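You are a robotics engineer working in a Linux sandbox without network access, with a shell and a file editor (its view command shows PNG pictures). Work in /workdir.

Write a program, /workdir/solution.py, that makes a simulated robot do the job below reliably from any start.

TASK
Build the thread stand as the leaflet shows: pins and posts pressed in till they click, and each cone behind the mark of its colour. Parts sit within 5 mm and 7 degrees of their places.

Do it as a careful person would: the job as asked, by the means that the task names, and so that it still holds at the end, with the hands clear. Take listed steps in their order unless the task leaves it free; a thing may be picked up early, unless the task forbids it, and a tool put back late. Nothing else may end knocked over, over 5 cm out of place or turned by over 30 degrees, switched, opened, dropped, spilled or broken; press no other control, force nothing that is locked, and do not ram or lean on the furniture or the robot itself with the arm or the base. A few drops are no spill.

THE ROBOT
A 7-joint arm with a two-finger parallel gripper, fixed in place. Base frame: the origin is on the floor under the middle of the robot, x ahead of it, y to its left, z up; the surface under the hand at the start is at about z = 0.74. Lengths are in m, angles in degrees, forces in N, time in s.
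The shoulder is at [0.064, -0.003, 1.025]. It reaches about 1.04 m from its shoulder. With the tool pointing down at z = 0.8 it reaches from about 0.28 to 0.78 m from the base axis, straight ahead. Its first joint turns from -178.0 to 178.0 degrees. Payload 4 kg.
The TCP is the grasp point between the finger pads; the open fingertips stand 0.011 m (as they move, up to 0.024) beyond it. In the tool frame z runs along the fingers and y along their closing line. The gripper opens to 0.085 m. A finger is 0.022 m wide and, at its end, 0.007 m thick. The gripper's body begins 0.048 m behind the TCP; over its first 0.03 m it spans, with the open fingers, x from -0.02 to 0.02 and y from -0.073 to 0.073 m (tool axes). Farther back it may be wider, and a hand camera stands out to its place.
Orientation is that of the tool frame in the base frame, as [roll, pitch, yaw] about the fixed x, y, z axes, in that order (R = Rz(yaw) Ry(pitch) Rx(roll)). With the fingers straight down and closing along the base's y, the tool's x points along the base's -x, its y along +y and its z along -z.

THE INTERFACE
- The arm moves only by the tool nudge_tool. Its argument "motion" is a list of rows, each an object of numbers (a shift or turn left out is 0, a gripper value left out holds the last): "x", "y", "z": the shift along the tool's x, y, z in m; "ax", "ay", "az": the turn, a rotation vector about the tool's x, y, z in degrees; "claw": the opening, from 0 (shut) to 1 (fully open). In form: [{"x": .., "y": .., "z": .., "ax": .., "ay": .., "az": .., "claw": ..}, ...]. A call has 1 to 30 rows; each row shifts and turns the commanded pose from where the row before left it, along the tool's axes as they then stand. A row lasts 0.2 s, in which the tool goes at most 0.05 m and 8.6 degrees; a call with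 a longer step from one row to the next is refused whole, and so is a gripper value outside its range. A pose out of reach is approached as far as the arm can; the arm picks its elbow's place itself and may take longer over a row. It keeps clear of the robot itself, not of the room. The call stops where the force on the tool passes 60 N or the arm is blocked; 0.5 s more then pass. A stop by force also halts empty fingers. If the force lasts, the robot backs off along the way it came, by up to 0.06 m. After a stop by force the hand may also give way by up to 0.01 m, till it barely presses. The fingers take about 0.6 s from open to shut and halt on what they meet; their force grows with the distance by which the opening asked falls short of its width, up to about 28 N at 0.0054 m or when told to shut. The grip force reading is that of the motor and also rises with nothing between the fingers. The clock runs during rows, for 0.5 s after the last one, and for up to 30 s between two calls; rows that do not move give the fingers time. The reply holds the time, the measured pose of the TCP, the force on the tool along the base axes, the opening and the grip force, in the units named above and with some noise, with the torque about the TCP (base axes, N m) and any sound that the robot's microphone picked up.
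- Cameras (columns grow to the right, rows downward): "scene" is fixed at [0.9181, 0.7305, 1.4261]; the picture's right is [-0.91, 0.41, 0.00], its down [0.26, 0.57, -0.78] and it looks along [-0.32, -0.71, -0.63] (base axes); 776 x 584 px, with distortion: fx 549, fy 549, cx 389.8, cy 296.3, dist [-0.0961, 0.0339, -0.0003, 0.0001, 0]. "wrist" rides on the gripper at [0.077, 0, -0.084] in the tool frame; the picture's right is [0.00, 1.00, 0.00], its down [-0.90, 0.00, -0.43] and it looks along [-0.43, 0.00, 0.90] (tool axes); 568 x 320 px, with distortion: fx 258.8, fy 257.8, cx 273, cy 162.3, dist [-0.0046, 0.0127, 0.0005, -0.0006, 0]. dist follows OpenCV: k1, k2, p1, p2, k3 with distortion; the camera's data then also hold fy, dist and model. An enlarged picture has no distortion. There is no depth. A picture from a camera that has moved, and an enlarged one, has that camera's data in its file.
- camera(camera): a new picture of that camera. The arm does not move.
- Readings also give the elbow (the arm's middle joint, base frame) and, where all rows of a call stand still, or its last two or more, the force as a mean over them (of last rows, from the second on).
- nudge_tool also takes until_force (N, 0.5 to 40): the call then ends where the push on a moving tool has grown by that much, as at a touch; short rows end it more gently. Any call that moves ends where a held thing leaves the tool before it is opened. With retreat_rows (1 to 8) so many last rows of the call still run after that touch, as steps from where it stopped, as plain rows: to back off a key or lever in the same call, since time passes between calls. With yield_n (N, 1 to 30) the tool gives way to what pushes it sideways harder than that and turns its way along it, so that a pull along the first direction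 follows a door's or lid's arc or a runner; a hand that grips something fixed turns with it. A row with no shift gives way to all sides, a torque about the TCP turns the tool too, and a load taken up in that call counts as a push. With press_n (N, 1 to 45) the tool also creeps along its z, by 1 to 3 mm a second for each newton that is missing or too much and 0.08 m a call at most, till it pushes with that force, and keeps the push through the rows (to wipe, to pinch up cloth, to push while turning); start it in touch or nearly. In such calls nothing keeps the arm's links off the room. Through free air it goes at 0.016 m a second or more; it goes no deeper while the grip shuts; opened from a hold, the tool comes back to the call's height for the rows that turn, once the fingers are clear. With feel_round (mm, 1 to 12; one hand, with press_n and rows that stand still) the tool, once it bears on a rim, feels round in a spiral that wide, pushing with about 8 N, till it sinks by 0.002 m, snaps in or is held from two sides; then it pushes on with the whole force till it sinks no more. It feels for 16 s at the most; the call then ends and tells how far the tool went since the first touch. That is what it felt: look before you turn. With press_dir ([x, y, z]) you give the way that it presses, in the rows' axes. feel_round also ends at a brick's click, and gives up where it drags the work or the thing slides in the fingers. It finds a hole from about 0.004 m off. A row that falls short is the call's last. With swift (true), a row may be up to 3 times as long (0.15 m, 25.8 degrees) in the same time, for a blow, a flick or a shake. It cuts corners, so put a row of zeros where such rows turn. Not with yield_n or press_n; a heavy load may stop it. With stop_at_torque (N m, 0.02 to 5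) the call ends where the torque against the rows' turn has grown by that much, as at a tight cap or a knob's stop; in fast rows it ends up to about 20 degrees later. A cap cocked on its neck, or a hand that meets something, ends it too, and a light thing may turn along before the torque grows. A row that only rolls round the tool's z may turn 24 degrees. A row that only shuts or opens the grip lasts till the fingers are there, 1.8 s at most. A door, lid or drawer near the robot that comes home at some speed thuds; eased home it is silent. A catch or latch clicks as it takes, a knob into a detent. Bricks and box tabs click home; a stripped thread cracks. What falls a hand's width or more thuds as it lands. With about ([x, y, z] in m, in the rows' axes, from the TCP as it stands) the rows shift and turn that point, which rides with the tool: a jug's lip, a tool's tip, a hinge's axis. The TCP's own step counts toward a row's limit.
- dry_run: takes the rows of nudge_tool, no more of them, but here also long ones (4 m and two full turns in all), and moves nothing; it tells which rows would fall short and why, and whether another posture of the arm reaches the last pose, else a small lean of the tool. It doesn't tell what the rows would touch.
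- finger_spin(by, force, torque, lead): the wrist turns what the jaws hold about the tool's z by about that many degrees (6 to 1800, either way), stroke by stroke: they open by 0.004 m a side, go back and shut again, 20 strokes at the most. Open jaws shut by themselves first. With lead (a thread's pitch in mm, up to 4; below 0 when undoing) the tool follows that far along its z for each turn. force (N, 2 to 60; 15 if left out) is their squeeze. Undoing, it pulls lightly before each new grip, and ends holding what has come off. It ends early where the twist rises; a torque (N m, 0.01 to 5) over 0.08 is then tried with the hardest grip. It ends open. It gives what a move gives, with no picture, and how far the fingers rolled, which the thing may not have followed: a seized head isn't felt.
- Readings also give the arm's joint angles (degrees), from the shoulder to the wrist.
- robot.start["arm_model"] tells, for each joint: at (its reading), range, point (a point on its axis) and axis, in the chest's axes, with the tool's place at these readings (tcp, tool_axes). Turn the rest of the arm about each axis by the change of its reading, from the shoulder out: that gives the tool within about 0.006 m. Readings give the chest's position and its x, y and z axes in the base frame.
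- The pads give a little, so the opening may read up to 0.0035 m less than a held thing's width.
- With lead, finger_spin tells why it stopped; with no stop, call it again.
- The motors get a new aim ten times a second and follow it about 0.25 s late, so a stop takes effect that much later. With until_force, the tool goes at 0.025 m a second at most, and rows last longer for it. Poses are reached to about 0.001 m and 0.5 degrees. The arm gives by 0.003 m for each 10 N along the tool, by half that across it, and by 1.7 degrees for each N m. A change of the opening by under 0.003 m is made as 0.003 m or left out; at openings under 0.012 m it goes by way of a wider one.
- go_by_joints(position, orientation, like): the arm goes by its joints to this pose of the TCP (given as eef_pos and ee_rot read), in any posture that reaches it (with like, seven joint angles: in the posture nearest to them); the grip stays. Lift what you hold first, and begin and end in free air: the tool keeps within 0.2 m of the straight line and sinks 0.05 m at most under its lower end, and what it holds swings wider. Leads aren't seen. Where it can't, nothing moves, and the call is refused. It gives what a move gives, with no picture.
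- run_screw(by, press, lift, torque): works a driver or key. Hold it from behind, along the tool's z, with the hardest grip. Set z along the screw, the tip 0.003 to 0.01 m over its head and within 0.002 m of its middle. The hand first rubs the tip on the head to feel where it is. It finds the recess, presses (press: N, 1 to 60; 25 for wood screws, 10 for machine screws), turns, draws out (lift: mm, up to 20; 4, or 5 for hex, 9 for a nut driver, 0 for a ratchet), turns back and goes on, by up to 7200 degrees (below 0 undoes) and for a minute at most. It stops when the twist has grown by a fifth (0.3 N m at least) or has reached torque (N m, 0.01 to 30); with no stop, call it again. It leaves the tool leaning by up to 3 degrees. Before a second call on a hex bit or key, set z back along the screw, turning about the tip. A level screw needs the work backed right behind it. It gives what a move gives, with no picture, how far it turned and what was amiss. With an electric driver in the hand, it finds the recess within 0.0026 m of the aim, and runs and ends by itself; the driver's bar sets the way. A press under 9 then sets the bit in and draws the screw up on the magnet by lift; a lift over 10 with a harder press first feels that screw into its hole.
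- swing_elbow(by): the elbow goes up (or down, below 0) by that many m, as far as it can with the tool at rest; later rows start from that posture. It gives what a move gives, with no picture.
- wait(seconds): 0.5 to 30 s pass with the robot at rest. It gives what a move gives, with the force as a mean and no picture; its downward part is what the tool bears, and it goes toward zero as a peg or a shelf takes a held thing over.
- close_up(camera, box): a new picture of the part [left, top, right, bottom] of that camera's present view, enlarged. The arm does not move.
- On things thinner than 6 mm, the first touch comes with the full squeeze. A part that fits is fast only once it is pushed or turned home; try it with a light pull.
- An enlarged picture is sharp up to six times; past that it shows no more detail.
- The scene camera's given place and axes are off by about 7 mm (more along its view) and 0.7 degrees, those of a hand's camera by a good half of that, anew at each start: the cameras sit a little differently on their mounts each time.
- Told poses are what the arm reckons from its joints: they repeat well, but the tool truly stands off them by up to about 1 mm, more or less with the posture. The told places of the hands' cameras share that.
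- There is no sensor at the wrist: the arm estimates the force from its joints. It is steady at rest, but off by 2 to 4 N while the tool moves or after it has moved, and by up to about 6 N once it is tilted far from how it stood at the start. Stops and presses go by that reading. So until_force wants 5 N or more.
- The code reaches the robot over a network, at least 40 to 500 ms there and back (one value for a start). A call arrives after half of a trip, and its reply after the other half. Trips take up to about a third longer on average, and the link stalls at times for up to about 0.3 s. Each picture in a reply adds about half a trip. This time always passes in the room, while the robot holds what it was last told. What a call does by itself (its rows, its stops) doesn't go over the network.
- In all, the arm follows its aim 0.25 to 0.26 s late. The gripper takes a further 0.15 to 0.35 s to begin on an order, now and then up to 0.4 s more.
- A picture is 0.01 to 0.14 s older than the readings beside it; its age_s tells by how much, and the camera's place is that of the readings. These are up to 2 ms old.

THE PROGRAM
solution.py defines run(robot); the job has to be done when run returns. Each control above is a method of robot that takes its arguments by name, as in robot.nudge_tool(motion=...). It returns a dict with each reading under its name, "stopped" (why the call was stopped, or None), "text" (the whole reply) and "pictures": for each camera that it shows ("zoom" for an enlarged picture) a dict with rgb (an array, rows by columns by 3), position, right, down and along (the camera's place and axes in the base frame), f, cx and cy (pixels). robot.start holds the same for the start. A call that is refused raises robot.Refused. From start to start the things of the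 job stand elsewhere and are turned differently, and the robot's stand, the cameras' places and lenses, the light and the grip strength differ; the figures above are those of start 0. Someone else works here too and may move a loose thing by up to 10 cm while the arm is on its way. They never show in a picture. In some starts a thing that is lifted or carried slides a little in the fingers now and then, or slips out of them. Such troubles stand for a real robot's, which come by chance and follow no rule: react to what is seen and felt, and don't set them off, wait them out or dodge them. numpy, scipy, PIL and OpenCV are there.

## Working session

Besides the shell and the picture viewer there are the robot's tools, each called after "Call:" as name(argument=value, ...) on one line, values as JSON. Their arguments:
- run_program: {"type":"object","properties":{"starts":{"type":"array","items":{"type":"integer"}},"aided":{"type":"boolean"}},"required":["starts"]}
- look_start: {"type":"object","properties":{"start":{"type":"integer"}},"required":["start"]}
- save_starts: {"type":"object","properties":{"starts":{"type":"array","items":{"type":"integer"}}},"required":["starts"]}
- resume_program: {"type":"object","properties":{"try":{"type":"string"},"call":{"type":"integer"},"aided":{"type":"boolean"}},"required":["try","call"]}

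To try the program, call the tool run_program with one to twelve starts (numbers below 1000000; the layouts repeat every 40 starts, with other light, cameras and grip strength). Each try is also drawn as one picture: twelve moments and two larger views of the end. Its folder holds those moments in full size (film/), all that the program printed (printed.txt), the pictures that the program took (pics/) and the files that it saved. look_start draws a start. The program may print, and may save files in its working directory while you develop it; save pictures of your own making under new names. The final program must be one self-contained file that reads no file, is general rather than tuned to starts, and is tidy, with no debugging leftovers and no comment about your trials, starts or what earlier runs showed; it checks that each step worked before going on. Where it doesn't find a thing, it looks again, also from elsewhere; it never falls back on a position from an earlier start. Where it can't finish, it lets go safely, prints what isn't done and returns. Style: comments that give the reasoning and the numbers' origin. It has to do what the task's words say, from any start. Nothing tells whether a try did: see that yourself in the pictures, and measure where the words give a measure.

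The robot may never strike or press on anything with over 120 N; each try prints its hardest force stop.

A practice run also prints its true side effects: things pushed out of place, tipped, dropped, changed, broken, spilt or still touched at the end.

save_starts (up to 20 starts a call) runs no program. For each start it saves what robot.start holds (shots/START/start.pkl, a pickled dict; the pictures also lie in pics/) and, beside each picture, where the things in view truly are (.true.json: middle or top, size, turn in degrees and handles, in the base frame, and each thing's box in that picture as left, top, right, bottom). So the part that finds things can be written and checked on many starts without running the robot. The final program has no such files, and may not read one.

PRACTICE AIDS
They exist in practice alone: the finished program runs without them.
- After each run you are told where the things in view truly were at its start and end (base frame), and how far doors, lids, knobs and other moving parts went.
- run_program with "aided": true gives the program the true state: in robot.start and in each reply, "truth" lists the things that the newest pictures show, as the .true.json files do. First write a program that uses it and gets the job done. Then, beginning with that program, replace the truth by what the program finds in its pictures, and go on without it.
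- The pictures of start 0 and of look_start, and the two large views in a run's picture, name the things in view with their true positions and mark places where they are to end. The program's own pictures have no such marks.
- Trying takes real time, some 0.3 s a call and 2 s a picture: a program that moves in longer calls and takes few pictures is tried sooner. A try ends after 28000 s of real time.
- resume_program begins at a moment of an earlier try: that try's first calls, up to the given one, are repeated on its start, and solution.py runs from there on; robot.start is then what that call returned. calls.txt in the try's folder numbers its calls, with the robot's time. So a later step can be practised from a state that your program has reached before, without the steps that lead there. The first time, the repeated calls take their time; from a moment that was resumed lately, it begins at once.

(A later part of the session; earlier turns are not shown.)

```bash
cd /workdir/my; cat p3.py
```

```text
# ---------------------------------------------------------------- the arm

class Trouble(Exception):
    """A step did not go as planned."""


class Stuck(Trouble):
    """The arm did not get where it was sent."""


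class Missing(Trouble):
    """No part of the kind is to be had."""


OPEN = 0.085


def fingertip(width):
    """How far the fingertips stand beyond the TCP: they swing on 57 mm links, from 24 mm shut to 11 mm open."""
    return 0.0245 - 0.0571 + np.sqrt(0.0571 ** 2 - (width / 2 - 0.005) ** 2)


def hand_balls(width):
    """The hand as balls (place in the tool frame, radius), from the task's figures and pictures of it."""
    tip, y, balls = fingertip(width), width / 2, []

    def add(start, end, radius, count):
        balls.extend([*p, radius] for p in np.linspace(start, end, count))

    for side in (1, -1):
        for x in (0.007, -0.007):
            add([x, side * (y + 0.004), tip - 0.004], [x, side * (y + 0.004), tip - 0.036], 0.004, 6)    # pad
            add([x, side * (y + 0.023), tip - 0.046],
                [x, side * (0.046 + 0.23 * width), -0.07 - 0.2 * width], 0.008, 6)                      # outer link
            add([1.7 * x, side * (y + 0.008), tip - 0.046], [1.7 * x, side * 0.013, -0.075], 0.008, 6)   # inner link
        add([0, side * (y + 0.007), tip - 0.012], [0, side * (y + 0.012), tip - 0.04], 0.007, 4)        # finger
    add([0, -0.022, -0.068], [0, 0.022, -0.068], 0.02, 3)           # palm
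    add([0, 0, -0.098], [0, 0, -0.135], 0.04, 3)                    # body
    add([0, 0, -0.16], [0, 0, -0.28], 0.046, 5)                     # wrist
    add([0, 0, -0.31], [0, 0, -0.31], 0.07, 1)
    add([0.085, 0, -0.099], [0.085, 0, -0.099], 0.023, 1)           # camera and its bracket
    add([0.05, 0, -0.105], [0.065, 0, -0.105], 0.011, 2)
    add([0.055, -0.03, -0.155], [0.055, 0.03, -0.155], 0.02, 4)
    add([-0.048, 0, -0.088], [-0.048, 0, -0.102], 0.02, 2)          # plug
    return np.array(balls)


def between(start, end, shares):
    """Poses on the straight way between two poses (place, axes)."""
    spin = turn_vector(start[1].T @ end[1])
    return [(start[0] + (end[0] - start[0]) * s, start[1] @ turn(spin * s)) for s in shares]


def steps_for(start, end, step, degrees):
    return int(max(length(end[0] - start[0]) / step, length(turn_vector(start[1].T @ end[1])) / degrees)) + 1


class Arm:
    """Moves to poses in the base frame and takes pictures."""

    def __init__(self, robot):
        self.robot = robot
        self.holding = self.clicked = False
        self.mount, self.white = np.zeros(6), np.ones(3)
        self.read(robot.start)
        self.aim = self.place, self.axes
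        self.lens = self.picture()
        self.lens_on_tool = self.axes.T @ (self.lens.eye - self.place), self.axes.T @ self.lens.axes
        model = robot.start['arm_model']
        shoulder, elbow, wrist = np.array(model['point'])[[1, 3, 5]]
        self.shoulder = np.array(robot.start['chest position']) + model['point'][0] + (shoulder - model['point'][0]) * UP
        self.upper_arm, self.forearm = length(elbow - shoulder), length(wrist - elbow)
        self.arm_length = self.upper_arm + self.forearm
        self.hand_length = length(wrist - model['tcp'])

    def call(self, control, **arguments):
        try:
            return getattr(self.robot, control)(**arguments)
        except self.robot.Refused as refusal:
            raise Trouble(f'{control} was refused: {refusal}') from None

    def read(self, reply):
        self.place = np.array(reply['eef_pos'])
        self.axes = Rotation.from_euler('xyz', reply['ee_rot'], degrees=True).as_matrix()
        self.force, self.width, self.joints = np.array(reply['contact_force']), reply['width'], reply['joint angles']
        self.clicked |= any(word in row for row in reply['text'].splitlines() if row.startswith('heard')
                            for word in ('snap', 'click'))

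    def spare_reach(self, place, axes):
        return self.arm_length - length(place - self.hand_length * axes[:, 2] - self.shoulder)

    def forearm_balls(self, place, axes):
        """The forearm as balls, from the wrist on, with the elbow straight up."""
        wrist = place - self.hand_length * axes[:, 2]
        span, back = length(self.shoulder - wrist), unit(self.shoulder - wrist)
        cosine = np.clip((span ** 2 + self.forearm ** 2 - self.upper_arm ** 2) / (2 * span * self.forearm), -1, 1)
        towards = cosine * back + np.sqrt(1 - cosine ** 2) * unit(UP - back[2] * back)
        return np.c_[wrist + np.outer([0.08, 0.14, 0.2], towards), np.full(3, 0.05)]

    def joints_allow(self, place, axes):
        """The wrist bends by 117 degrees and rolls by 175 at most; some of both is kept in hand."""
        near, _, far = self.forearm_balls(place, axes)[:, :3]
        return (unit(near - far) @ axes[:, 2] > np.cos(np.radians(105))
                and abs(wrapped(yaw_of(axes) - bearing(place))) < 140)

    def move(self, place, axes=None, step=0.04, width=None, touch=None, loaded=False):
        """Goes straight to the pose. With `touch` (N) it stops at a touch and tells whether there was one."""
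        goal = np.array(place, float), self.aim[1] if axes is None else axes
        count = int(1.5 * steps_for(self.aim, goal, step, 7) + 0.5)     # easing makes the middle rows 1.5 times longer
        shares = np.linspace(0, 1, count + 1)
        poses = between(self.aim, goal, shares if touch else shares ** 2 * (3 - 2 * shares))
        rows = []
        for (p0, a0), (p1, a1) in zip(poses, poses[1:]):
            values = map(float, [*(a0.T @ (p1 - p0)), *turn_vector(a0.T @ a1)])
            rows.append(dict(zip(('x', 'y', 'z', 'ax', 'ay', 'az'), values)))
            if width is not None:
                rows[-1]['claw'] = min(width / OPEN, 1.0)
        for first in range(0, count, 30):
            reply = self.call('nudge_tool', motion=rows[first:first + 30], **({'until_force': touch} if touch else {}))
            self.read(reply)
            if reply['stopped']:
                break
        stopped = reply['stopped']
        if stopped:
            self.aim = self.place, self.axes
        elif loaded:
            self.aim = goal
        else:
            # Rows are relative, so the aim is reckoned; in free air the readings take out its drift.
            self.aim = between(goal, (self.place, self.axes), [0.4])[0]
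        if self.holding and (self.width < self.holding - 0.006 or 'left the tool' in (stopped or '')):
            self.holding = False
            raise Trouble('it slipped out of the fingers')
        if not (touch or loaded) and (stopped or length(self.place - goal[0]) > 0.008):
            self.aim = self.place, self.axes
            raise Stuck('the arm did not get there: ' + (stopped or 'it fell short'))
        return bool(stopped)

    def settle(self, place, axes):
        """Goes to the pose and takes up the half millimetre by which the arm stops short."""
        self.move(place, axes, step=0.015)
        for _ in range(3):
            if length((place - self.place)[:2]) < 0.0003 and length(turn_vector(axes.T @ self.axes)) < 0.2:
                break
            self.aim = self.place, self.axes
            self.move(place, axes, loaded=True)

    def grip(self, width):
        self.holding = False
        self.read(self.call('nudge_tool', motion=[{'claw': min(width / OPEN, 1.0)}]))

    def unfold(self):
        """From any starting posture to one with the elbow up and every joint mid-range, high over the table."""
        self.move([*self.place[:2], max(self.place[2], 1.15)], width=OPEN, loaded=True)
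        angles = Rotation.from_matrix(hand(0, 25)).as_euler('xyz', degrees=True)
        self.read(self.call('go_by_joints', position=[0.58, 0, 1.15], orientation=list(angles),
                            like=[0, 15, 0, 80, 0, 60, 0]))
        self.aim = self.place, self.axes

    def picture(self, box=None):
        if box is None:
            data = self.call('camera', camera='wrist')['pictures']['wrist']
        else:
            data = self.call('close_up', camera='wrist', box=[int(round(v)) for v in box])['pictures']['zoom']
        picture, balls = Picture(data, self.mount, self.white), hand_balls(self.width)
        picture.blockers = np.c_[self.place + balls[:, :3] @ self.axes.T, balls[:, 3]]
        return picture

    def close_up(self, points, margin):
        """An enlarged picture that shows these points and `margin` around them."""
        self.lens.told = self.place + self.axes @ self.lens_on_tool[0], self.axes @ self.lens_on_tool[1]
        self.lens.remount(self.mount)
        points = np.atleast_2d(points)
        uv, pad = self.lens.pixel(points), margin * self.lens.scale(points)[:, None]
        size = np.array(self.lens.rgb.shape[1::-1])
        low, high = np.clip((uv - pad).min(0), 0, size), np.clip((uv + pad).max(0), 0, size)
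        half = size / 2 * np.clip(((high - low) / size).max(), 1 / 6, 1)        # sharp up to six times
        middle = np.clip((low + high) / 2, half, size - half)
        return self.picture([*(middle - half), *(middle + half)])
```

```bash
cd /workdir/my; sed -n 1,360p p4.py
```

```text
# ---------------------------------------------------------------- the job

# How each part is held: the height over its foot and the depth behind the fingertips at which its axis
# crosses the pads, and the hand's tilts, best first. Saucers and holders need 30 degrees, so that their
# pin passes between the gripper's body and the camera; holders are taken by their straight lower end.
GRIPS = {PIN: (0.100, 0.024, (15, 28, 40)),
         POST: (0.202, 0.024, (20, 32, 8)),
         SAUCER: (0.010, 0.010, (30, 40)),
         HOLDER: (0.022, 0.014, (30, 42)),
         GUIDE: (0.004, 0.008, (15, 25)),
         **{cone: (0.068, 0.014, (25, 12, 38)) for cone in CONES.values()}}
# Fallen parts are taken near their middles. Held at 45 degrees, they can be stood up in one quarter turn.
FALLEN_GRIPS = {PIN: (0.068, 0.085, 0.05, 0.1, 0.114), POST: (0.12, 0.15, 0.09, 0.18), SAUCER: (0.005,), HOLDER: (0.017,),
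                **{cone: (0.068, 0.055, 0.08, 0.044, 0.034) for cone in CONES.values()}}
OTHER_TILTS = (-45, -37, -53, 45, 55, 15, 0, -90, 90, -70, 70, -110, 110, -135, 135)
MOST_LEAN = 56                  # beyond this the gripper's body meets the table
LEAST_BITE = 0.003              # of a part's flank between the pads; with less it squirts out
REGRASP = 0.1                   # the cost of a grasp for each time that the part has to be put down again
# The height of each part's foot on the stand, and the height at which it first meets its hole or rod.
PIN_TOP, POST_TOP = ROD_FOOT + PIN.height, ROD_FOOT + POST.height
SEATS = {PIN: (ROD_FOOT, DECK), POST: (ROD_FOOT, DECK), SAUCER: (DECK, PIN_TOP),
         HOLDER: (DECK + SAUCER.height, PIN_TOP), GUIDE: (ROD_FOOT + 0.215, POST_TOP),
         **{cone: (DECK + SAUCER.height, PIN_TOP) for cone in CONES.values()}}
GUIDE_REST = BOARD + 0.008      # the guide comes on two blocks

HOVER = 0.06                    # over a grasp: the fingertips are then clear of the part's top
STATIONS = [(0.55, 0.0), (0.55, 0.28), (0.55, -0.28)]       # their views cover what the arm can reach
FARTHER_STATIONS = [(0.63, 0.18), (0.63, -0.18), (0.48, 0.42), (0.48, -0.42)]
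SURVEY_HEIGHT = 1.14
EXAMINE_HEIGHT = 1.06           # the fingertips are then over the posts and the leaflet
SURVEY_BOX = (95, 0, 473, 213)  # the part of the view that the open fingers leave free
WORK_X = 0.69                   # with the base here, the arm reaches over the posts with its wrist upright
ENTERED = 0.004                 # deeper than a rim lets a part go; a rod meets its catch at 6.5 mm
PECKS = [0 * X] + [turn(a * UP) @ X * r for r, turns in ((0.002, range(0, 360, 90)), (0.004, range(0, 360, 45)))
                   for a in turns]          # the chamfers catch from 1.8 mm off


def opening(shape, lying=False):
    """Wide enough for errors and, round a standing rod, for the camera to see it between the fingers."""
    return max(WIDTHS[shape] + 0.014, 0 if lying else 0.04)


def fingertips(place, axes, shape):
    """The corners of both fingertips, from just open to shut on the shape."""
    ys = WIDTHS[shape] / 2 + np.array([0, 0.007, 0.014])
    return place + np.array(list(itertools.product((-0.011, 0.011), [*ys, *-ys], [fingertip(WIDTHS[shape])]))) @ axes.T


def bite(part, place, axes):
    """How much of the part's flank, along its axis and short of its rounded top, lies between the pads."""
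    flank = part.point(np.outer(np.arange(0, part.shape.height - 0.002, 0.0005), UP))
    if part.shape is GUIDE:
        flank += part.local(place)[1] * part.axes[:, 1]
    x, _, z = ((flank - place) @ axes).T
    return 0.0005 * np.sum((np.abs(x) < 0.011) & (z < fingertip(WIDTHS[part.shape])))


def upright(axis):
    """The least turn that stands this axis up."""
    normal = np.cross(axis, UP)
    return turn(unit(normal) * np.degrees(np.arctan2(length(normal), axis[2])))


class Builder:
    def __init__(self, robot):
        self.arm = Arm(robot)
        self.base = self.leaflet = self.marks = self.to_do = None
        self.loose = []         # what stands about on the table
        self.built = []         # (shape, hole) of what is on the stand
        self.held = None        # the part in the hand, in the tool frame
        self.origin = None      # the tool's pose when it took that part
        self.views = {}         # for each station, its picture before the building began
        self.failed = []        # tool poses at which a grasp has failed

    # ---- keeping clear

    def seat(self, shape, y):
        """The part as it belongs on the stand; its floor is the top of what is stacked around it."""
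        foot = self.base.point([HOLE_ROW, y, SEATS[shape][0] - TABLE])
        around = [SEATS[s][0] + s.height for s, at in self.built if at == y and s not in (shape, GUIDE)]
        floor = max(around + [DECK]) if shape in RODS else 0
        return Thing(shape, foot, self.base.axes, floor)

    def stand(self):
        return [self.seat(*part) for part in self.built]

    def gaps(self, poses, balls, ignore=None):
        """How near the balls, carried through the poses, come to each thing around and to the table."""
        balls = np.vstack([np.c_[place + balls[:, :3] @ axes.T, balls[:, 3]] for place, axes in poses]
                          + [self.arm.forearm_balls(*pose) for pose in poses])
        places, radii = balls[:, :3], balls[:, 3]
        things = [t for t in self.loose + self.stand() + [self.base, self.leaflet] if t not in (None, ignore)]
        ground = np.where(radii < 0.0075, TABLE, BOARD)     # only fingers and parts go down beside the boards
        return np.array([(t.distance(places) - radii).min() for t in things] + [(places[:, 2] - radii - ground).min()])

    def travel(self, place, axes, width=None):
        """Up, over and down, as low as is clear. Nothing overhangs here, so rising is always safe."""
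        arm = self.arm
        place, start = np.array(place, float), (arm.place, arm.axes)
        balls = np.vstack([hand_balls(arm.width), hand_balls(width or arm.width)])
        if self.held:
            part = self.held.balls()
            balls = np.vstack([balls, part, part - [*(arm.axes[2] * 0.015), 0]])     # it may slide down a little
        half = (yaw_of(axes) - yaw_of(arm.axes)) / 2        # the wrist rolls through the front, never the back
        _, halfway = between((place, turn(half * UP) @ arm.axes), (place, turn(-half * UP) @ axes), [0.5])[0]
        for margin, inwards in itertools.product((0.018, 0.01, 0.003), (0, 0.06, 0.12)):
            for z in np.arange(min(start[0][2], place[2]), 1.25, 0.015):
                up = np.r_[start[0][:2], max(z, start[0][2])], start[1]
                over = np.r_[place[:2], max(z, place[2])], axes
                middle = (up[0] + over[0]) / 2 - inwards * X, halfway
                way = [up, middle, over] if inwards or abs(half) > 60 else [up, over]
                poses = [p for a, b in zip(way, way[1:])
                         for p in between(a, b, np.linspace(0, 1, steps_for(a, b, 0.015, 5) + 1))]
                if min(arm.spare_reach(*pose) for pose in poses) < 0.003:
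                    break
                if self.gaps(poses, balls).min() > margin:
                    for pose in way + [(place, axes)]:
                        if pose is over or steps_for(arm.aim, pose, 0.002, 1) > 1:
                            arm.move(*pose, width=None if pose is up else width)
                    return
        raise Trouble('there is no clear way')

    def best_pose(self, options, widths, rise, ignore=None, wanted=lambda place, axes: True):
        """Of (place, axes, cost), the best one, counting as costs also what it lacks of 12 mm of room from each
        thing on its way down by `rise`, and a tenth of what it lacks of 40 mm of reach. None if none will do."""
        balls = np.vstack([hand_balls(w) for w in widths])
        best = None
        for place, axes, cost in sorted(options, key=lambda option: option[2]):
            spare = self.arm.spare_reach(place + (rise + 0.02) * UP, axes)
            cost += 0.1 * max(0.04 - spare, 0)
            if spare < 0.008 or not self.arm.joints_allow(place, axes) or best and cost >= best[2]:
                continue
            gaps = self.gaps([(place + z * UP, axes) for z in np.linspace(0, rise, int(rise / 0.015) + 2)], balls, ignore)
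            cost += np.maximum(0.012 - gaps[:-1], 0).sum()
            if gaps.min() > 0.001 and not (best and cost >= best[2]) and wanted(place, axes):
                best = place, axes, cost
        return best

    # ---- finding things

    def view_from(self, station):
        if abs(self.arm.joints[2]) > 70 and not self.held:      # the elbow has wandered off to one side
            self.arm.unfold()
        self.travel([*station, SURVEY_HEIGHT], hand(0, 25), None if self.held else OPEN)      # looks straight down
        return self.arm.picture(SURVEY_BOX)

    def hide_parts(self, picture):
        """Marks what the parts on the stand and in the hand hide of the base."""
        return picture.hide_behind(self.stand() + ([self.carried()] if self.held else []))

    def find_base(self):
        for station in STATIONS + FARTHER_STATIONS:
            picture = self.view_from(station)
            if self.base is None:
                self.arm.white = self.arm.white * white_of(picture)
                picture = self.arm.picture(SURVEY_BOX)
            base = find_bar(self.hide_parts(picture), BASE, 'white', TABLE)
            if base is None:
                continue
            turned = Thing(BASE, base.foot, base.axes @ turn(180 * UP))
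            if self.base is None and not read_marks(picture, base) and not read_marks(picture, turned):
                continue
            if not read_marks(picture, base) if self.base is None else base.axes[:, 0] @ self.base.axes[:, 0] < 0:
                base = turned
            self.base, _ = fit(base, [picture], on_level(base, 0.002))
            return picture
        raise Trouble('the base was not found')

    def calibrate(self, first):
        """Looks at the base from near and far and from both sides; the side views pass over the posts."""
        pictures = [first]
        for yaw, tilt, offset in ((0, 25, (-0.05, 0, 0.14)), (0, 10, (-0.08, 0, 0.24)),
                                  (55, 35, (-0.04, -0.04, 0.28)), (-55, 35, (-0.04, 0.04, 0.28))):
            self.travel(self.base.foot + offset, hand(yaw, tilt))
            pictures.append(self.arm.close_up(self.base.point(BASE.sides[:, :3]), 0.01))
        mount = find_mount(pictures, self.base)
        if mount is None:
            raise Trouble('the holes of the base were not seen well enough to calibrate the camera')
        self.arm.mount = mount
        self.base, _ = fit(self.base, pictures, on_level(self.base, 0.003))
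        self.marks = read_marks(pictures[1], self.base) or read_marks(first, self.base)

    def check_base(self):
        """Follows the base if it has shifted a little; tells whether it is still about there."""
        base, share = fit(self.base, [self.hide_parts(self.arm.picture())], on_level(self.base, 0.002))
        if share > 0.55:
            self.base = base
        return share > 0.55

    def measure_rod(self, shape, foot, picture):
        """A rod in the socket or hole at `foot`, in which it can lean by 5 degrees."""
        rod = Thing(shape, foot, floor=foot[2] + SOCKET.height)
        pivot = foot + 0.011 * UP
        return fit(rod, [picture], [rod.swing(X, 2, pivot), rod.swing(Y, 2, pivot)] + on_level(rod, 0.0003))

    def survey(self, station):
        """Renews what is known about the things that stand in view of the station; gives its picture."""
        picture = self.view_from(station)
        self.loose = [t for t in self.loose if t.shape in RODS + (SOCKET,) or t.lean > 3
                      or not picture.shows(np.vstack([t.point(t.shape.spine), t.top]), 25).all()]
        guide = None if self.count(GUIDE) else find_bar(picture, GUIDE, 'teal', GUIDE_REST)
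        self.loose += [guide] if guide else []
        for shape in LOOKS:
            others = [t for t in self.loose if t.shape not in RODS] + self.stand() + [self.base]
            found = find_standing(picture, shape, others)
            if shape is not SOCKET:
                self.loose += found
            else:
                empty = [s for s in self.loose if s.shape is SOCKET and picture.shows(s.top)
                         and not any(r.shape in RODS and length(r.foot - s.foot) < 0.01 for r in self.loose)]
                for socket in found + empty:
                    if self.count(PIN) < len(PIN_HOLES) or self.count(POST) < len(POST_HOLES):
                        self.examine_socket(socket)
        return picture

    def examine_socket(self, socket):
        """Makes sure that this is a socket, and sees what stands in it."""
        picture = self.arm.close_up([socket.foot, socket.foot + PIN.height * UP], 0.025)
        self.loose = [t for t in self.loose if t is not socket]
        socket, share = fit(socket, [picture], on_level(socket, 0.003))
        if share > 0.45:
            rod, share = max((self.measure_rod(shape, socket.foot, picture) for shape in RODS), key=lambda r: r[1])
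            self.loose += [socket, rod] if share > 0.55 else [socket]

    def count(self, shape):
        return sum(t.shape is shape for t in self.loose) + sum(s is shape for s, _ in self.built)

    def look_down(self, spot, offset=(-0.04, 0)):
        """Takes the camera over a spot, or to one side of it."""
        # Nearer to the robot the wrist would pass over the shoulder, so the hand leans less instead.
        place = np.array([max(spot[0] + offset[0], 0.56), spot[1] + offset[1], EXAMINE_HEIGHT])
        axes = hand(0, np.clip(25 + np.degrees((spot[0] - place[0] - 0.04) / 0.4), 5, 25))
        while self.arm.spare_reach(place, axes) < 0.03:
            place[:2] *= 0.98
        self.travel(place, axes, OPEN)

    def examine(self, guesses):
        """Looks at a spot from above and from both sides; gives the part that is there, in any pose, or None."""
        spot, pictures = guesses[0].middle, []
        for offset in ((-0.04, 0), (-0.15, 0.17), (-0.15, -0.17)):
            self.look_down(spot, offset)
            picture = self.arm.close_up(np.vstack([g.balls()[:, :3] for g in guesses]), 0.025)
            pictures.append(picture.hide_behind(self.loose + self.stand()))
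            if len(pictures) == 1:
                guesses = sorted(((measure_fallen(g, pictures)[1], k, g) for k, g in enumerate(guesses)), reverse=True)
                guesses = [g for share, _, g in guesses[:4] if share > 0.4]
                if not guesses:
                    return None
        part, share = max((measure_fallen(guess, pictures) for guess in guesses), key=lambda result: result[1])
        known = any(t.shape is part.shape and length(t.middle - part.middle) < 0.015 for t in self.loose + self.stand())
        if known or share < (0.62 if part.shape in RODS else 0.5):       # any long edge looks a little like a rod
            return None
        return self.orient(part) if part.shape in RODS else part

    def orient(self, rod):
        """Decides which end of a lying rod is its top: a pin's handier end, a post's thin one."""
        both = rod, rod.flipped
        if rod.shape is PIN:
            return min(both, key=lambda r: (self.plan_grasp(r) or [np.inf])[-1])
        self.look_down(rod.middle)
        ends = [self.arm.close_up(r.top, 0.02) for r in both]
        along = rod.axes[:, 2]
        freedoms = [rod.shift(along, 0.003), rod.shift(np.cross(along, UP), 0.0007), rod.swing(UP, 0.3, rod.middle)]
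        return max(both, key=lambda r: fit(r, ends, freedoms, swept=3)[1])

    def look_for(self, shape):
        """Searches for a part that is missing, first from the nearest station; gives it, or None."""
        known = [t.foot for t in self.loose if t.shape is shape]
        for station in sorted(STATIONS, key=lambda s: length(s - self.arm.place[:2])) + FARTHER_STATIONS:
            picture = self.survey(station)
            fresh = [t for t in self.loose if t.shape is shape and all(length(t.foot - k) > 0.006 for k in known)]
            if fresh and shape in RODS:
                return fresh[0]
            self.loose = [t for t in self.loose if t not in fresh]
            fallen = (find_fallen(picture, self.views[station], shape, self.loose + self.stand())
                      if station in self.views else [])
            for guesses in itertools.chain([[t] for t in fresh], fallen):
                part = self.examine(guesses)
                if part:
                    self.loose.append(part)
                    return part
        return None

    def choose(self, shape):
        """The part to take next: one that has gone astray, as it may lie in the way, else the handiest."""
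        for again in (False, True):
            if again:
                self.loose = [t for t in self.loose if t.shape is not shape]
            short = self.count(shape) < sum(s is shape for s, _ in self.built + self.to_do)
            stray = self.look_for(shape) if short else None
            if stray and self.plan_grasp(stray):
                return stray
            plans = [(self.plan_grasp(t), t) for t in self.loose if t.shape is shape]
            if any(plan for plan, _ in plans):
                return min((p for p in plans if p[0]), key=lambda p: p[0][2])[1]
        raise Missing('the hand cannot get at one' if plans else 'none was found')

    # ---- the base

    def draw_base_near(self):
        """Hooks the open fingers over the base's far side and slides it to where the arm can build on it."""
        arm = self.arm

        def hook(x, y, height):
            # As upright as the arm reaches, since leaning fingers climb onto the base.
            tilt = max(np.degrees(np.arcsin((x - arm.shoulder[0] - arm.arm_length + 0.035) / arm.hand_length)), -2)
            axes = hand(0, tilt)
            return np.array([x, y, TABLE + height + 0.011 * (abs(axes[2, 0]) - axes[2, 2])]), axes

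        for _ in range(3):
            self.travel(self.base.foot + [-0.05, 0, 0.16], hand(0, 25), OPEN)
            if not self.check_base():
                self.find_base()
            x, y, _ = self.base.foot
            if x < WORK_X + 0.012:
                return
            side = BASE.size[0] / 2
            self.travel(*hook(x + side + 0.02, y, 0.045), OPEN)
            if not arm.move(*hook(x + side + 0.02, y, 0.003), step=0.015, touch=8):
                for goal in np.linspace(x + side + 0.008, WORK_X + side, 4):
                    arm.move(*hook(goal, y, 0.003 if goal > x + side else 0.0), step=0.008, loaded=True)
                arm.move(arm.place + 0.008 * X, step=0.01, loaded=True)
                self.base.foot[0] = arm.place[0] - side - 0.019
            arm.move(arm.place + 0.05 * UP, loaded=True)
        raise Trouble('the base did not come within reach')

    # ---- taking a part

    def grasps(self, part):
        """Tool poses that hold the part, each with how unhandy it is."""
        shape, axis = part.shape, part.axes[:, 2]
        height, depth, handy = GRIPS[shape]
        tilts, frames = handy + OTHER_TILTS, [part.axes @ turn(a * UP) for a in range(0, 360, 15)]
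        points = [height * UP]
        if shape is GUIDE:
            tilts, frames = handy + (0, 35), [part.axes @ turn(a * UP) for a in (90, -90)]
            points = [[0, y, height] for y in (0, 0.025, -0.025, 0.05, -0.05)]
        elif part.lean > 45:
            tilts, depth, points = OTHER_TILTS, 0.014, [h * UP for h in FALLEN_GRIPS[shape]]
        if part.lying:
            frames = [np.c_[np.cross(side, axis), side, axis] for side in np.outer((1, -1), unit(np.cross(UP, axis)))]
        support = BOARD if part.lowest > BOARD - 0.005 else TABLE
        for (rank, tilt), (k, point), frame in itertools.product(enumerate(tilts), enumerate(part.point(points)), frames):
            axes = frame @ hand(0, tilt)
            if axes[2, 2] > -np.cos(np.radians(MOST_LEAN)):
                continue
            place = point - (fingertip(WIDTHS[shape]) - depth) * axes[:, 2]
            tips = fingertips(place, axes, shape)
            ground = np.where(self.base.distance(tips * [1, 1, 0] + (DECK - 0.005) * UP) < 0.002, DECK, support)
            lift = max((ground + 0.0012 - tips[:, 2]).max(), 0)     # fingertips that touch a board would drag it
            place = place + lift * UP
            if bite(part, place, axes) < LEAST_BITE:
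                continue
            # Rods go in at any tilt at which they can be stood up; the other parts only at their own.
            regrasps = 2 if abs(tilt) > MOST_LEAN else int(shape not in RODS + (GUIDE,) and tilt not in handy)
            failures = sum(length(place - p) < 0.012 and length(turn_vector(axes.T @ a)) < 20 for p, a in self.failed)
            yield place, axes, (REGRASP * regrasps + 0.003 * rank + 0.002 * k + 0.01 * failures + lift
                                + 0.00003 * abs(wrapped(yaw_of(axes) - bearing(place))))
```

```bash
cd /workdir/my; sed -n 360,700p p4.py; cat dev.py; cat xp2.py; cat lg.sh; cat sub.py
```

```text
                                + 0.00003 * abs(wrapped(yaw_of(axes) - bearing(place))))

    def plan_grasp(self, part):
        widths = opening(part.shape, part.lying), WIDTHS[part.shape]
        return self.best_pose(self.grasps(part), widths, HOVER, ignore=part)

    def measure_loose(self, part):
        """The part as a close look shows it; None if it isn't there."""
        if part.shape in RODS and not part.lying:
            picture = self.arm.close_up([part.foot + SOCKET.height * UP, part.top], 0.014)
            socket = Thing(SOCKET, part.foot)
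            socket, share = fit(socket, [picture], on_level(socket, 0.002))
            seen, share = self.measure_rod(part.shape, (socket if share > 0.45 else part).foot, picture)
            return seen if share > 0.55 else None
        picture = self.arm.close_up(part.balls()[:, :3], 0.015)
        freedoms = on_level(part, 0.004) + [part.shift(UP, 0.003), part.swing(X, 0.3), part.swing(Y, 0.3)]
        seen, share = fit(part, [picture], freedoms, swept=3 if part.lying else 2)
        return seen if share > (0.5 if part.lying else 0.6) else None

    def approach(self, part):
        """Hovers over the part till two close looks agree on it; gives it as seen and the grasp for it."""
        grasp = self.plan_grasp(part)
        for look in range(5):
            if grasp is None:
                raise Trouble('the hand cannot get at it')
            place, axes, _ = grasp
            self.travel(place + HOVER * UP, axes, opening(part.shape, part.lying))
            seen = self.measure_loose(part)
            self.loose.remove(part)
            if seen is None:
                raise Trouble('it is no longer where it was')
            self.loose.append(seen)
            shift, part = length(seen.middle - part.middle), seen
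            grasp = min(self.grasps(part), default=None,
                        key=lambda g: length(g[0] - place) + 0.002 * length(turn_vector(g[1].T @ axes)))
            if shift > 0.004 or grasp is None or length(grasp[0] - place) > 0.008:
                grasp = self.plan_grasp(part)       # it may now be near something else
            elif look:
                return part, grasp
        raise Trouble('it keeps moving')

    def take(self, part):
        """Takes the part up; tells whether it can go on the stand in this grip."""
        arm, shape = self.arm, part.shape
        part, (place, axes, cost) = self.approach(part)
        self.loose.remove(part)
        self.failed.append((place, axes))
        fallen = part.lean > 6
        # What is under a fallen part isn't known, so there the fingertips go down till they feel it.
        if arm.move(place - 0.005 * fallen * UP, axes, step=0.007, touch=7):
            if arm.place[2] > place[2] + (0.009 if fallen else 0.004) or bite(part, arm.place, axes) < LEAST_BITE:
                raise Trouble('the fingers met something on the way down')
            arm.move(arm.place + (0.001 + fingertip(WIDTHS[shape]) - fingertip(arm.width)) * UP, loaded=True)
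        arm.grip(0)
        if abs(arm.width - WIDTHS[shape]) > (0.006 if shape in CONES.values() else 0.0035):     # cones taper
            raise Trouble('the fingers did not close on it')
        self.failed.pop()
        arm.holding, self.origin = arm.width, (arm.place, arm.axes)
        # The pads centre the part between them and square it to themselves.
        middle, axes = arm.axes.T @ (part.middle - arm.place), arm.axes.T @ part.axes
        square = (Rotation.align_vectors(axes[:, [2]].T * [1, 0, 1], axes[:, [2]].T)[0]).as_matrix()
        self.held = centred(shape, middle * [1, 0, 1], square @ axes)
        arm.move(arm.place + 0.035 * (UP if fallen else part.axes[:, 2]), step=0.01, loaded=True)
        if fallen:
            self.measure_held()
        return cost < REGRASP

    def put_down(self):
        """Sets the held part on the table beside the base, so that it can be taken in a better grip: upright
        if this grip allows that, else on its side. Gives it as it is left."""
        arm, held = self.arm, self.held
        upright_tilt = np.degrees(np.arctan2(held.axes[0, 2], -held.axes[2, 2]))
        standing = abs(upright_tilt) < MOST_LEAN + 2 and held.shape not in RODS
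        tilt = upright_tilt if standing else min(wrapped(upright_tilt + np.array([90, -90])), key=abs)

        def left(place, axes):
            return Thing(held.shape, place + axes @ held.foot, axes @ held.axes)

        def handy(place, axes):
            part = left(place, axes)
            clear = all((t.distance(part.balls()[:, :3]) > 0.015).all()
                        for t in self.loose + self.stand() + [self.base, self.leaflet])
            grasp = clear and self.plan_grasp(part)
            return grasp and grasp[2] < REGRASP * (1 if standing or held.shape in RODS else 2)

        options = []
        for x, y, yaw in itertools.product((-0.09, -0.11, 0.09), (0, 0.05, -0.05, 0.1, -0.1), range(-135, 136, 15)):
            axes = hand(yaw, tilt)
            part = left(0 * UP, axes)
            place = self.base.point([x, y, -part.lowest]) - part.middle * [1, 1, 0]
            options.append((place + 0.003 * UP, axes, 0.02 * abs(y) + 0.00002 * abs(yaw)))
        best = self.best_pose(options, (opening(held.shape, not standing), WIDTHS[held.shape]), HOVER, wanted=handy)
        if best is None:
            raise Trouble('there is no room to put it down')
        place, axes, _ = best
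        self.travel(place + 0.04 * UP, axes)
        self.measure_held()
        if standing:
            place, axes = self.pose_for(left(place, axes).foot, axes)
        arm.move(place - 0.02 * UP, axes, step=0.007, touch=5)
        part = self.carried()
        self.let_go()
        part.foot[2] += TABLE - part.lowest
        self.loose.append(part)
        return part

    def fetch(self, shape):
        """Takes up a part of this shape in a grip in which it can go on the stand."""
        part = self.choose(shape)
        for _ in range(4):
            if self.take(part):
                return
            part = self.put_down()
        raise Trouble('it could not be turned the right way up')

    def carried(self):
        arm = self.arm
        return Thing(self.held.shape, arm.place + arm.axes @ self.held.foot, arm.axes @ self.held.axes)

    def measure_held(self):
        """Sees how the part sits in the fingers now."""
        arm, part = self.arm, self.carried()
        part, share = measure_in_hand(part, arm.close_up(part.balls()[:, :3], 0.012), arm.place, arm.axes[:, 1])
        if share > 0.45:
            self.held = Thing(part.shape, arm.axes.T @ (part.foot - arm.place), arm.axes.T @ part.axes)

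    # ---- putting it on the stand

    def pose_for(self, foot, axes, heading=None):
        """The tool pose nearest to `axes` that has the held part upright on `foot`, and its y along `heading`."""
        axes = upright(axes @ self.held.axes[:, 2]) @ axes
        if heading is not None:
            axes = turn(((bearing(heading) - bearing(axes @ self.held.axes[:, 1]) + 90) % 180 - 90) * UP) @ axes
        return foot - axes @ self.held.foot, axes

    def plan_release(self, y):
        """The tool's axes in which the hand has most room to lower the part on its seat and to open."""
        shape = self.held.shape
        foot, axes = self.seat(shape, y).foot, self.arm.axes
        heading = self.base.axes[:, 1] if shape is GUIDE else None
        level = upright(axes @ self.held.axes[:, 2]) @ axes
        level = turn(-bearing(level[:, 0]) * UP) @ level
        yaws = (-90, 90) if shape is GUIDE else range(-130, 131, 10)
        options = [(*self.pose_for(foot, turn(yaw * UP) @ level, heading), 0.00006 * abs(yaw) + 1e-6 * yaw)
                   for yaw in yaws]
        rise = SEATS[shape][1] - SEATS[shape][0] + 0.02
        best = self.best_pose(options, (opening(shape), WIDTHS[shape]), rise)
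        if best is None:
            raise Trouble('the hand has no room at its place')
        return best[1]

    def sight(self, y, axes, aside):
        """Holds the part beside and over what it goes in or on, and measures the middle of that."""
        arm, shape = self.arm, self.held.shape
        for again in (False, True):
            middle = self.base.point([HOLE_ROW, y, SEATS[shape][1] - TABLE])
            self.travel(*self.pose_for(middle + aside + 0.035 * UP, axes))
            base_seen = shape is not GUIDE and self.check_base()        # the guide hides the base
            if shape in RODS:
                nominal = self.base.point([HOLE_ROW, y, BASE.height])
                seen = find_hole(arm.close_up(nominal, 0.014), self.base, y)
            else:
                # A cone is wide inside, so it is the holder that centres it. Rods lean even when clicked in.
                target = self.seat({SAUCER: PIN, HOLDER: PIN, GUIDE: POST}.get(shape, HOLDER), y)
                leans = [target.swing(X, 0.8), target.swing(Y, 0.8)] if target.shape in RODS else []
                nominal = target.top
                target, share = fit(target, [arm.close_up(nominal, 0.014)], leans + on_level(target, 0.0007))
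                seen = target.top if share > 0.5 else None
            if seen is not None or base_seen or again:
                return np.r_[(nominal if seen is None else seen)[:2], middle[2]]
            self.find_base()

    def line_up(self, y):
        """Measures the held part and its seat; gives the place where they will meet, the tool's axes and a heading."""
        shape, axes = self.held.shape, self.plan_release(y)
        outward, heading = unit(axes[:, 0] * [1, 1, 0]), None
        if shape is GUIDE:
            aside = -0.04 * outward - 0.035 * unit(self.base.foot * [1, 1, 0])
            ends = [self.sight(at, axes, aside) for at in POST_HOLES]
            middle, heading = np.mean(ends, 0), ends[0] - ends[1]
        else:
            middle = self.sight(y, axes, -(shape.r.max() + 0.014) * outward)
        self.measure_held()
        return middle, axes, heading

    def insert(self, y):
        """Lowers the held part on its seat by touch; if it lands on a rim, it feels round for the way in."""
        arm, shape = self.arm, self.held.shape
        middle, axes, heading = self.line_up(y)
        way = (self.seat(shape, y).foot - middle) * (1 if shape in (SAUCER, HOLDER) else UP)      # along a leaning pin
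        enough = ENTERED if shape in RODS else -way[2] - 0.007

        def sunk():
            return middle[2] - self.carried().foot[2]

        arm.move(*self.pose_for(middle + 0.03 * UP, axes, heading))
        for peck in PECKS:
            meeting, axes = self.pose_for(middle + peck, axes, heading)
            arm.settle(meeting + 0.006 * UP, axes)
            for _ in range(2):      # the force estimate drifts, so a stop on the way down gets a second go
                arm.move(meeting + way - 0.008 * UP, step=0.007, touch=6)
                if sunk() < enough and not arm.clicked:
                    self.measure_held()         # it may have slid since the last look
                if not ENTERED < sunk() < enough:
                    break
            if sunk() > ENTERED or arm.clicked:
                break
            arm.move(arm.place + (max(sunk(), 0) + 0.006) * UP, step=0.007, loaded=True)
        else:
            raise Trouble('it does not find its way in')
        if shape in RODS:
            self.press(arm.place[2] + sunk() + way[2])
        elif sunk() < enough:
            raise Trouble('it sticks on the way down')

    def press(self, home):
        """Pushes the rod in steps of about 3 N till it clicks, against the arm's drift under the load.

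        If the hand sinks 5 mm below the height `home` with no click, the rod is sliding in the fingers.
        """
        arm = self.arm
        start = arm.place
        while not arm.clicked and arm.force[2] < 45 and arm.place[2] > home - 0.005 and arm.aim[0][2] > home - 0.045:
            drift = (arm.place - start) * [1, 1, 0]
            arm.move(arm.aim[0] - 0.8 * drift - 0.0025 * UP, step=0.005, loaded=True)
        arm.move([*start[:2], arm.place[2]], step=0.01, loaded=True)
        if not arm.clicked:
            raise Trouble('it does not click')

    def let_go(self):
        """Opens and rises straight up till the fingers are clear of the part and of its pin."""
        arm, part = self.arm, self.carried()
        self.held = None
        arm.grip(opening(part.shape, part.lying))
        arm.move([*arm.place[:2], max(part.top[2], SEATS[part.shape][1]) + 0.04], step=0.02, loaded=True)

    def is_seated(self, shape, y):
        """Looks whether the part is on its seat, to within 6 mm."""
        part = self.seat(shape, y)
        above = np.r_[part.foot[:2], max(part.top[2], SEATS[shape][1]) + (0.09 if shape is GUIDE else 0.05)]
        self.travel(above - 0.01 * X, hand(0, 25), opening(shape))
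        picture = self.arm.close_up(part.balls()[:, :3], 0.01)
        sway = [part.swing(X, 1.2), part.swing(Y, 1.2)] if shape in RODS else on_level(part, 0.001)
        freedoms = [part.shift(UP, 0.004)] + sway + (on_level(part, 0.0004) if shape in RODS else [])
        seen, share = fit(part, [picture], freedoms, swept=3)
        return share > 0.5 and length(seen.foot - part.foot) < 0.006 and seen.lean < 7

    def take_stock(self, shape, y):
        """After a mishap: tells whether the part has ended on its seat."""
        arm = self.arm
        if length((arm.place - self.seat(shape, y).foot)[:2]) < 0.06 and self.is_seated(shape, y):
            if shape not in RODS or arm.clicked:
                return True
            self.loose.append(self.seat(shape, y))      # not clicked in, so it is taken up again
        return False

    def install(self, shape, y):
        """Puts one part on the stand, starting afresh from whatever a mishap has left; tells whether it is on."""
        arm = self.arm
        arm.clicked = False
        for attempt in range(8):
            try:
                if self.held is None:
                    if attempt and self.take_stock(shape, y):
                        return True
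                    self.fetch(shape)
                self.insert(y)
                self.let_go()
                if self.is_seated(shape, y):
                    return True
                raise Trouble('it is not on its seat')
            except Trouble as trouble:
                print(f'{shape.name}: {trouble}')
                if isinstance(trouble, Missing):
                    return False
                self.back_off(shape)
                if isinstance(trouble, Stuck) and self.held is None:
                    arm.unfold()
        raise Trouble(f'the {shape.name} could not be put in place')

    def back_off(self, shape):
        """Rises out of whatever the hand was at; empty fingers open first."""
        arm = self.arm
        try:
            if not arm.holding:
                self.held = None
                arm.grip(max(opening(shape), arm.width))
            arm.move([*arm.place[:2], arm.place[2] + 0.04], step=0.02, loaded=True)
        except Trouble:
            self.held = None

    def give_up(self):
        """Puts a held part back where it came from and takes the hand clear."""
        arm = self.arm
        if self.held:
            place, axes = self.origin
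            self.travel(place + 0.05 * UP, axes)
            arm.move(place - 0.003 * UP, step=0.007, touch=6)
            self.let_go()
        arm.move([*arm.place[:2], SURVEY_HEIGHT], loaded=True)

    def steps(self):
        """The leaflet's steps in their order. The far post goes first, so that none is carried over another."""
        return ([(shape, y) for shape in (PIN, SAUCER, HOLDER) for y in PIN_HOLES]
                + [(CONES[self.marks[y]], y) for y in PIN_HOLES[::-1]]
                + [(POST, y) for y in POST_HOLES] + [(GUIDE, 0.0)])

    def build(self):
        self.arm.unfold()
        first = self.find_base()
        self.leaflet = find_leaflet(self.arm.picture(), self.base)
        self.calibrate(first)
        for station in STATIONS[::-1][:2]:
            self.survey(station)
        self.draw_base_near()
        self.views = {station: self.view_from(station) for station in (STATIONS[2], *STATIONS[:2])}
        self.to_do = self.steps()
        while self.to_do:
            # The cones may go on in any order, so one that is hemmed in waits till the others are out of the way.
            cones = [step for step in self.to_do if step[0] in CONES.values()]
            done = next((step for step in (cones if self.to_do[0] in cones else self.to_do[:1])
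                         if self.install(*step)), None)
            if done is None:
                raise Trouble(f'the {self.to_do[0][0].name} is not to be had')
            self.to_do.remove(done)
            self.built.append(done)
        self.travel([*STATIONS[0], SURVEY_HEIGHT], hand(0, 25))


def run(robot):
    builder = Builder(robot)
    try:
        builder.build()
        print('The thread stand is built.')
    except Trouble as trouble:
        left = 'everything' if builder.to_do is None else ', '.join(shape.name for shape, _ in builder.to_do)
        print(f'Stopped, because {trouble}. Not in place: {left or "nothing"}.')
        try:
            builder.give_up()
        except Trouble as trouble:
            print(f'The hand stays where it is, because {trouble}.')


# ======== DEV ONLY ========
import pickle, time, traceback, os, sys
np.set_printoptions(precision=4, suppress=True, linewidth=200)
_L = open('log.txt', 'w'); _S = dict(n=0, truth=[], t=0, pic=0, calls=0)
def _log(*a): print('%5.0f c%d' % (_S['t'], _S['calls']), *a, file=_L, flush=True)
_SH = {'spool pin': PIN, 'tall post': POST, 'felted saucer': SAUCER, 'cone holder': HOLDER, 'thread guide': GUIDE, 'thread stand base': BASE, **{c + ' overlocker cone': s for c, s in CONES.items()}}
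class _Spy:
    def __init__(s, r): s.r = r; s.start = r.start; s.Refused = r.Refused
    def __getattr__(s, k):
        def f(**a):
            due = _S.get('drop')
            if due is not None and k == 'nudge_tool' and not a.get('until_force') and _S['t'] + 0.2 * len(a['motion']) > due:
                n = max(int((due - _S['t']) / 0.2), 0); _S['drop'] = None; w = min((_S['b'].arm.width + 0.008) / OPEN, 1)
                rows = a['motion'][:n] + [dict(r, claw=w) for r in a['motion'][n:n + 3]]
                s.r.nudge_tool(motion=rows); o = dict(s.r.nudge_tool(motion=[{'claw': 0}]), stopped='INJECTED: the held thing left the tool'); _S['calls'] += 1
            else: o = getattr(s.r, k)(**a)
            _S['calls'] += 1
            _S['t'] = o.get('t', _S['t']); _S['truth'] = o.get('truth', _S['truth'])
            _S['j'] = o.get('joint angles', _S.get('j'))
            for th in o.get('truth', []):
                key = th['name']; c = np.array(th['centre']); old = _S.setdefault('pos', {}).setdefault(key, [])
                if not any(length(c - q) < 0.008 for q in old):
                    old.append(c); b = _S.get('b')
                    if _S['calls'] > 25 and (key != 'thread stand base' or _S['calls'] > 37) and not (b and b.held and b.held.shape is _SH.get(key)) and key in _SH: _log('   ~moved', key, c, 'tilt', th['tilt'], 'tcp', b.arm.place if b else '')
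            h = [l for l in o['text'].split('\n') if l.startswith('heard')]
            if (o.get('stopped') or h) and 'eef_pos' in o: _log('   .', 'touch' if 'changed by as much' in (o['stopped'] or '') else (o['stopped'] or '')[:90], h or '', o['eef_pos'], 'F', o['contact_force'], 'w', o['width'])
            return o
        return f
def _err(t):
    c = t.point(t.shape.height / 2 * UP)
    T = [k for k in _S['truth'] if _SH.get(k['name']) is t.shape]
    if not T: return ''
    k = min(T, key=lambda k: length(c - k['centre']))
    return 'err %s tilt %s' % (((c - k['centre']) * 1e3).round(1), k['tilt'])
_fit = fit
def fit(thing, pictures, freedoms, swept=2):
    t, q = _fit(thing, pictures, freedoms, swept); who = sys._getframe(1).f_code.co_name
    if who not in ('find_mount', 'measure_fallen', 'near', 'measure_in_hand') and sys._getframe(2).f_code.co_name not in ('find_mount', '<dictcomp>'):
        _S['n'] += 1
        _log(' f%d' % _S['n'], who, t.shape.name, 'q %.2f' % q, t.foot, 'd', ((t.top - thing.top) * 1e3).round(1), 'lean %.1f' % t.lean, _err(t))
        p = pictures[-1]; im = np.ascontiguousarray(np.clip(p.rgb, 0, 255).astype(np.uint8)[:, :, ::-1])
        for u in p.outline(t)[1]: cv2.circle(im, tuple(int(v * 16) for v in u), 10, (255, 0, 255), -1, cv2.LINE_AA, 4)
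        os.makedirs('f', exist_ok=True); cv2.imwrite('f/%d.jpg' % _S['n'], im)
        pickle.dump((thing.shape.name, thing.foot, thing.axes, thing.floor, np.array(freedoms), swept, [(p.data, p.mount_, p.white_, p.blockers) for p in pictures[-1:]], _S['truth'], who), open('f/%d.pkl' % _S['n'], 'wb'))
    return t, q
_pi = Picture.__init__
def _pinit(s, data, mount=np.zeros(6), white=np.ones(3)): _pi(s, data, mount, white); s.data, s.mount_, s.white_ = data, mount, white
Picture.__init__ = _pinit
def _wrap(name, show=lambda b, r: ''):
    f = getattr(Builder, name)
    def g(b, *a, **k):
        t0 = time.process_time(); _S['b'] = b
        try: r = f(b, *a, **k)
        except Trouble as e:
            if not getattr(e, 'seen', 0): _log('!!', name, e, b.arm.place, _S['j']); e.seen = 1
            raise
        _log(name, *[getattr(x, 'name', x) for x in a if not callable(x) and not isinstance(x, (Picture, Thing))][:2], show(b, r), 'cpu %.1f' % (time.process_time() - t0)); return r
    setattr(Builder, name, g)
_wrap('install', lambda b, r: _S['j']); _wrap('calibrate', lambda b, r: (b.arm.mount, b.marks, b.leaflet.foot)); _wrap('draw_base_near', lambda b, r: b.base.foot)
_wrap('survey', lambda b, r: ' '.join('%s(%.0f,%.0f)' % (t.shape.name[:3], *t.foot[:2] * 1e3) for t in b.loose))
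_wrap('take', lambda b, r: '%s yaw %.0f t0 %.0f w %.4f %s' % (r, yaw_of(b.arm.axes), np.degrees(np.arctan2(b.held.axes[0, 2], -b.held.axes[2, 2])), b.arm.width, _S['j'])); _wrap('put_down', lambda b, r: (r.middle, round(r.lean), round(yaw_of(b.arm.axes)), _S['j'])); _wrap('look_for', lambda b, r: r and r.middle)
_mh = measure_in_hand
def measure_in_hand(t, p, pads, ac):
    s, q = _mh(t, p, pads, ac); _S['n'] += 1; d = (s.point(t.local(pads)) - pads) @ np.c_[np.cross(ac, UP), ac, UP] * 1e3; tw = np.degrees(np.arccos(min(1, s.axes[:, 2] @ t.axes[:, 2])))
    _log(' h%d' % _S['n'], 'held', t.shape.name, 'q %.2f' % q, d.round(1), 'twist %.1f' % tw, '~slid' if length(d) > 3.5 or q < .5 else '', _err(s))
    pickle.dump((t.shape.name, t.foot, t.axes, pads, ac, (p.data, p.mount_, p.white_, p.blockers), _S['truth']), open('f/h%d.pkl' % _S['n'], 'wb'))
    im = np.ascontiguousarray(np.clip(p.rgb, 0, 255).astype(np.uint8)[:, :, ::-1])
    for u in p.outline(s)[1]: cv2.circle(im, tuple(int(v * 16) for v in u), 10, (255, 0, 255), -1, cv2.LINE_AA, 4)
    cv2.imwrite('f/%d.jpg' % _S['n'], im)
    return s, q
_ex = Builder.examine; _mf = measure_fallen
def measure_fallen(g, pictures):
    t, q = _mf(g, pictures); _S['ex'].append((q, t, pictures)); return t, q
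def _examine(b, guesses):
    _S['ex'] = []; r = _ex(b, guesses); pictures = _S['ex'][-1][2]; _S['n'] += 1
    q, t, _ = max(_S['ex'][len(guesses):] or _S['ex'], key=lambda e: e[0])
    _log(' e%d' % _S['n'], 'examine', t.shape.name, bool(r), ' '.join('%.2f' % e[0] for e in _S['ex'][len(guesses):] or _S['ex']), len(pictures), t.middle, 'lean %.0f' % t.lean, _err(t))
    pickle.dump((t.shape.name, [(g.foot, g.axes) for g in guesses], [(p.data, p.mount_, p.white_, p.blockers) for p in pictures], _S['truth']), open('f/e%d.pkl' % _S['n'], 'wb'))
    return r
Builder.examine = _examine
_wrap('insert', lambda b, r: 'yaw %.0f %s' % (bearing(b.arm.axes[:, 0]), _err(b.carried())))
_grip = Arm.grip; _DROPS = {}; _RNG = np.random.default_rng()
def _g(arm, width):
    _grip(arm, width); b = _S.get('b'); _S['drop'] = None
    if width == 0 and b and b.to_do:
        name = b.to_do[0][0].name.split()[-1]; c = _S.setdefault('cnt', {}); c[name] = c.get(name, 0) + 1
        if c[name] in _DROPS.get(name, ()): _S['drop'] = _S['t'] + _RNG.uniform(1.0, 7.0)
Arm.grip = _g
_print = print
def print(*a, **k):
    if k or a[0][:3] in ('The', 'Sto', 'Tra'): _print(*a, **k)
_run = run
def run(robot):
    try: _run(_Spy(robot))
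    except Exception: traceback.print_exc(file=_L); _L.flush(); print(traceback.format_exc()[-500:])

_DROPS.update(pin=(2, 5), saucer=(2, 4), holder=(2, 4), cone=(1, 3), post=(1,), guide=(1,))
_inst = Builder.install
def _install(b, shape, y):
    try: _inst(b, shape, y)
    except Trouble as e:
        _log('XX', shape.name, e)
        if shape is PIN or b.held: raise
Builder.install = _install
# summary of logs: lg.sh RUNNO
for d in /workdir/runs/$1_*; do echo "== $(basename $d) $(tail -1 $d/printed.txt | cut -c1-80) | $(tail -1 $d/log.txt | cut -c1-12)"; grep -a '!!\|~moved\|~slid\|Traceback\|Error\|left the\|thud' $d/log.txt | cut -c1-170 | head -${2:-12}; done
def sub(f, *pairs):
    s=open(f).read()
    for a,b in pairs:
        assert s.count(a)==1,(f,s.count(a),a)
        s=s.replace(a,b)
    open(f,'w').write(s)
def span(f, a, b, new):
    s=open(f).read(); i=s.index(a); j=s.index(b,i) if b else len(s)
    open(f,'w').write(s[:i]+new+s[j:])
```

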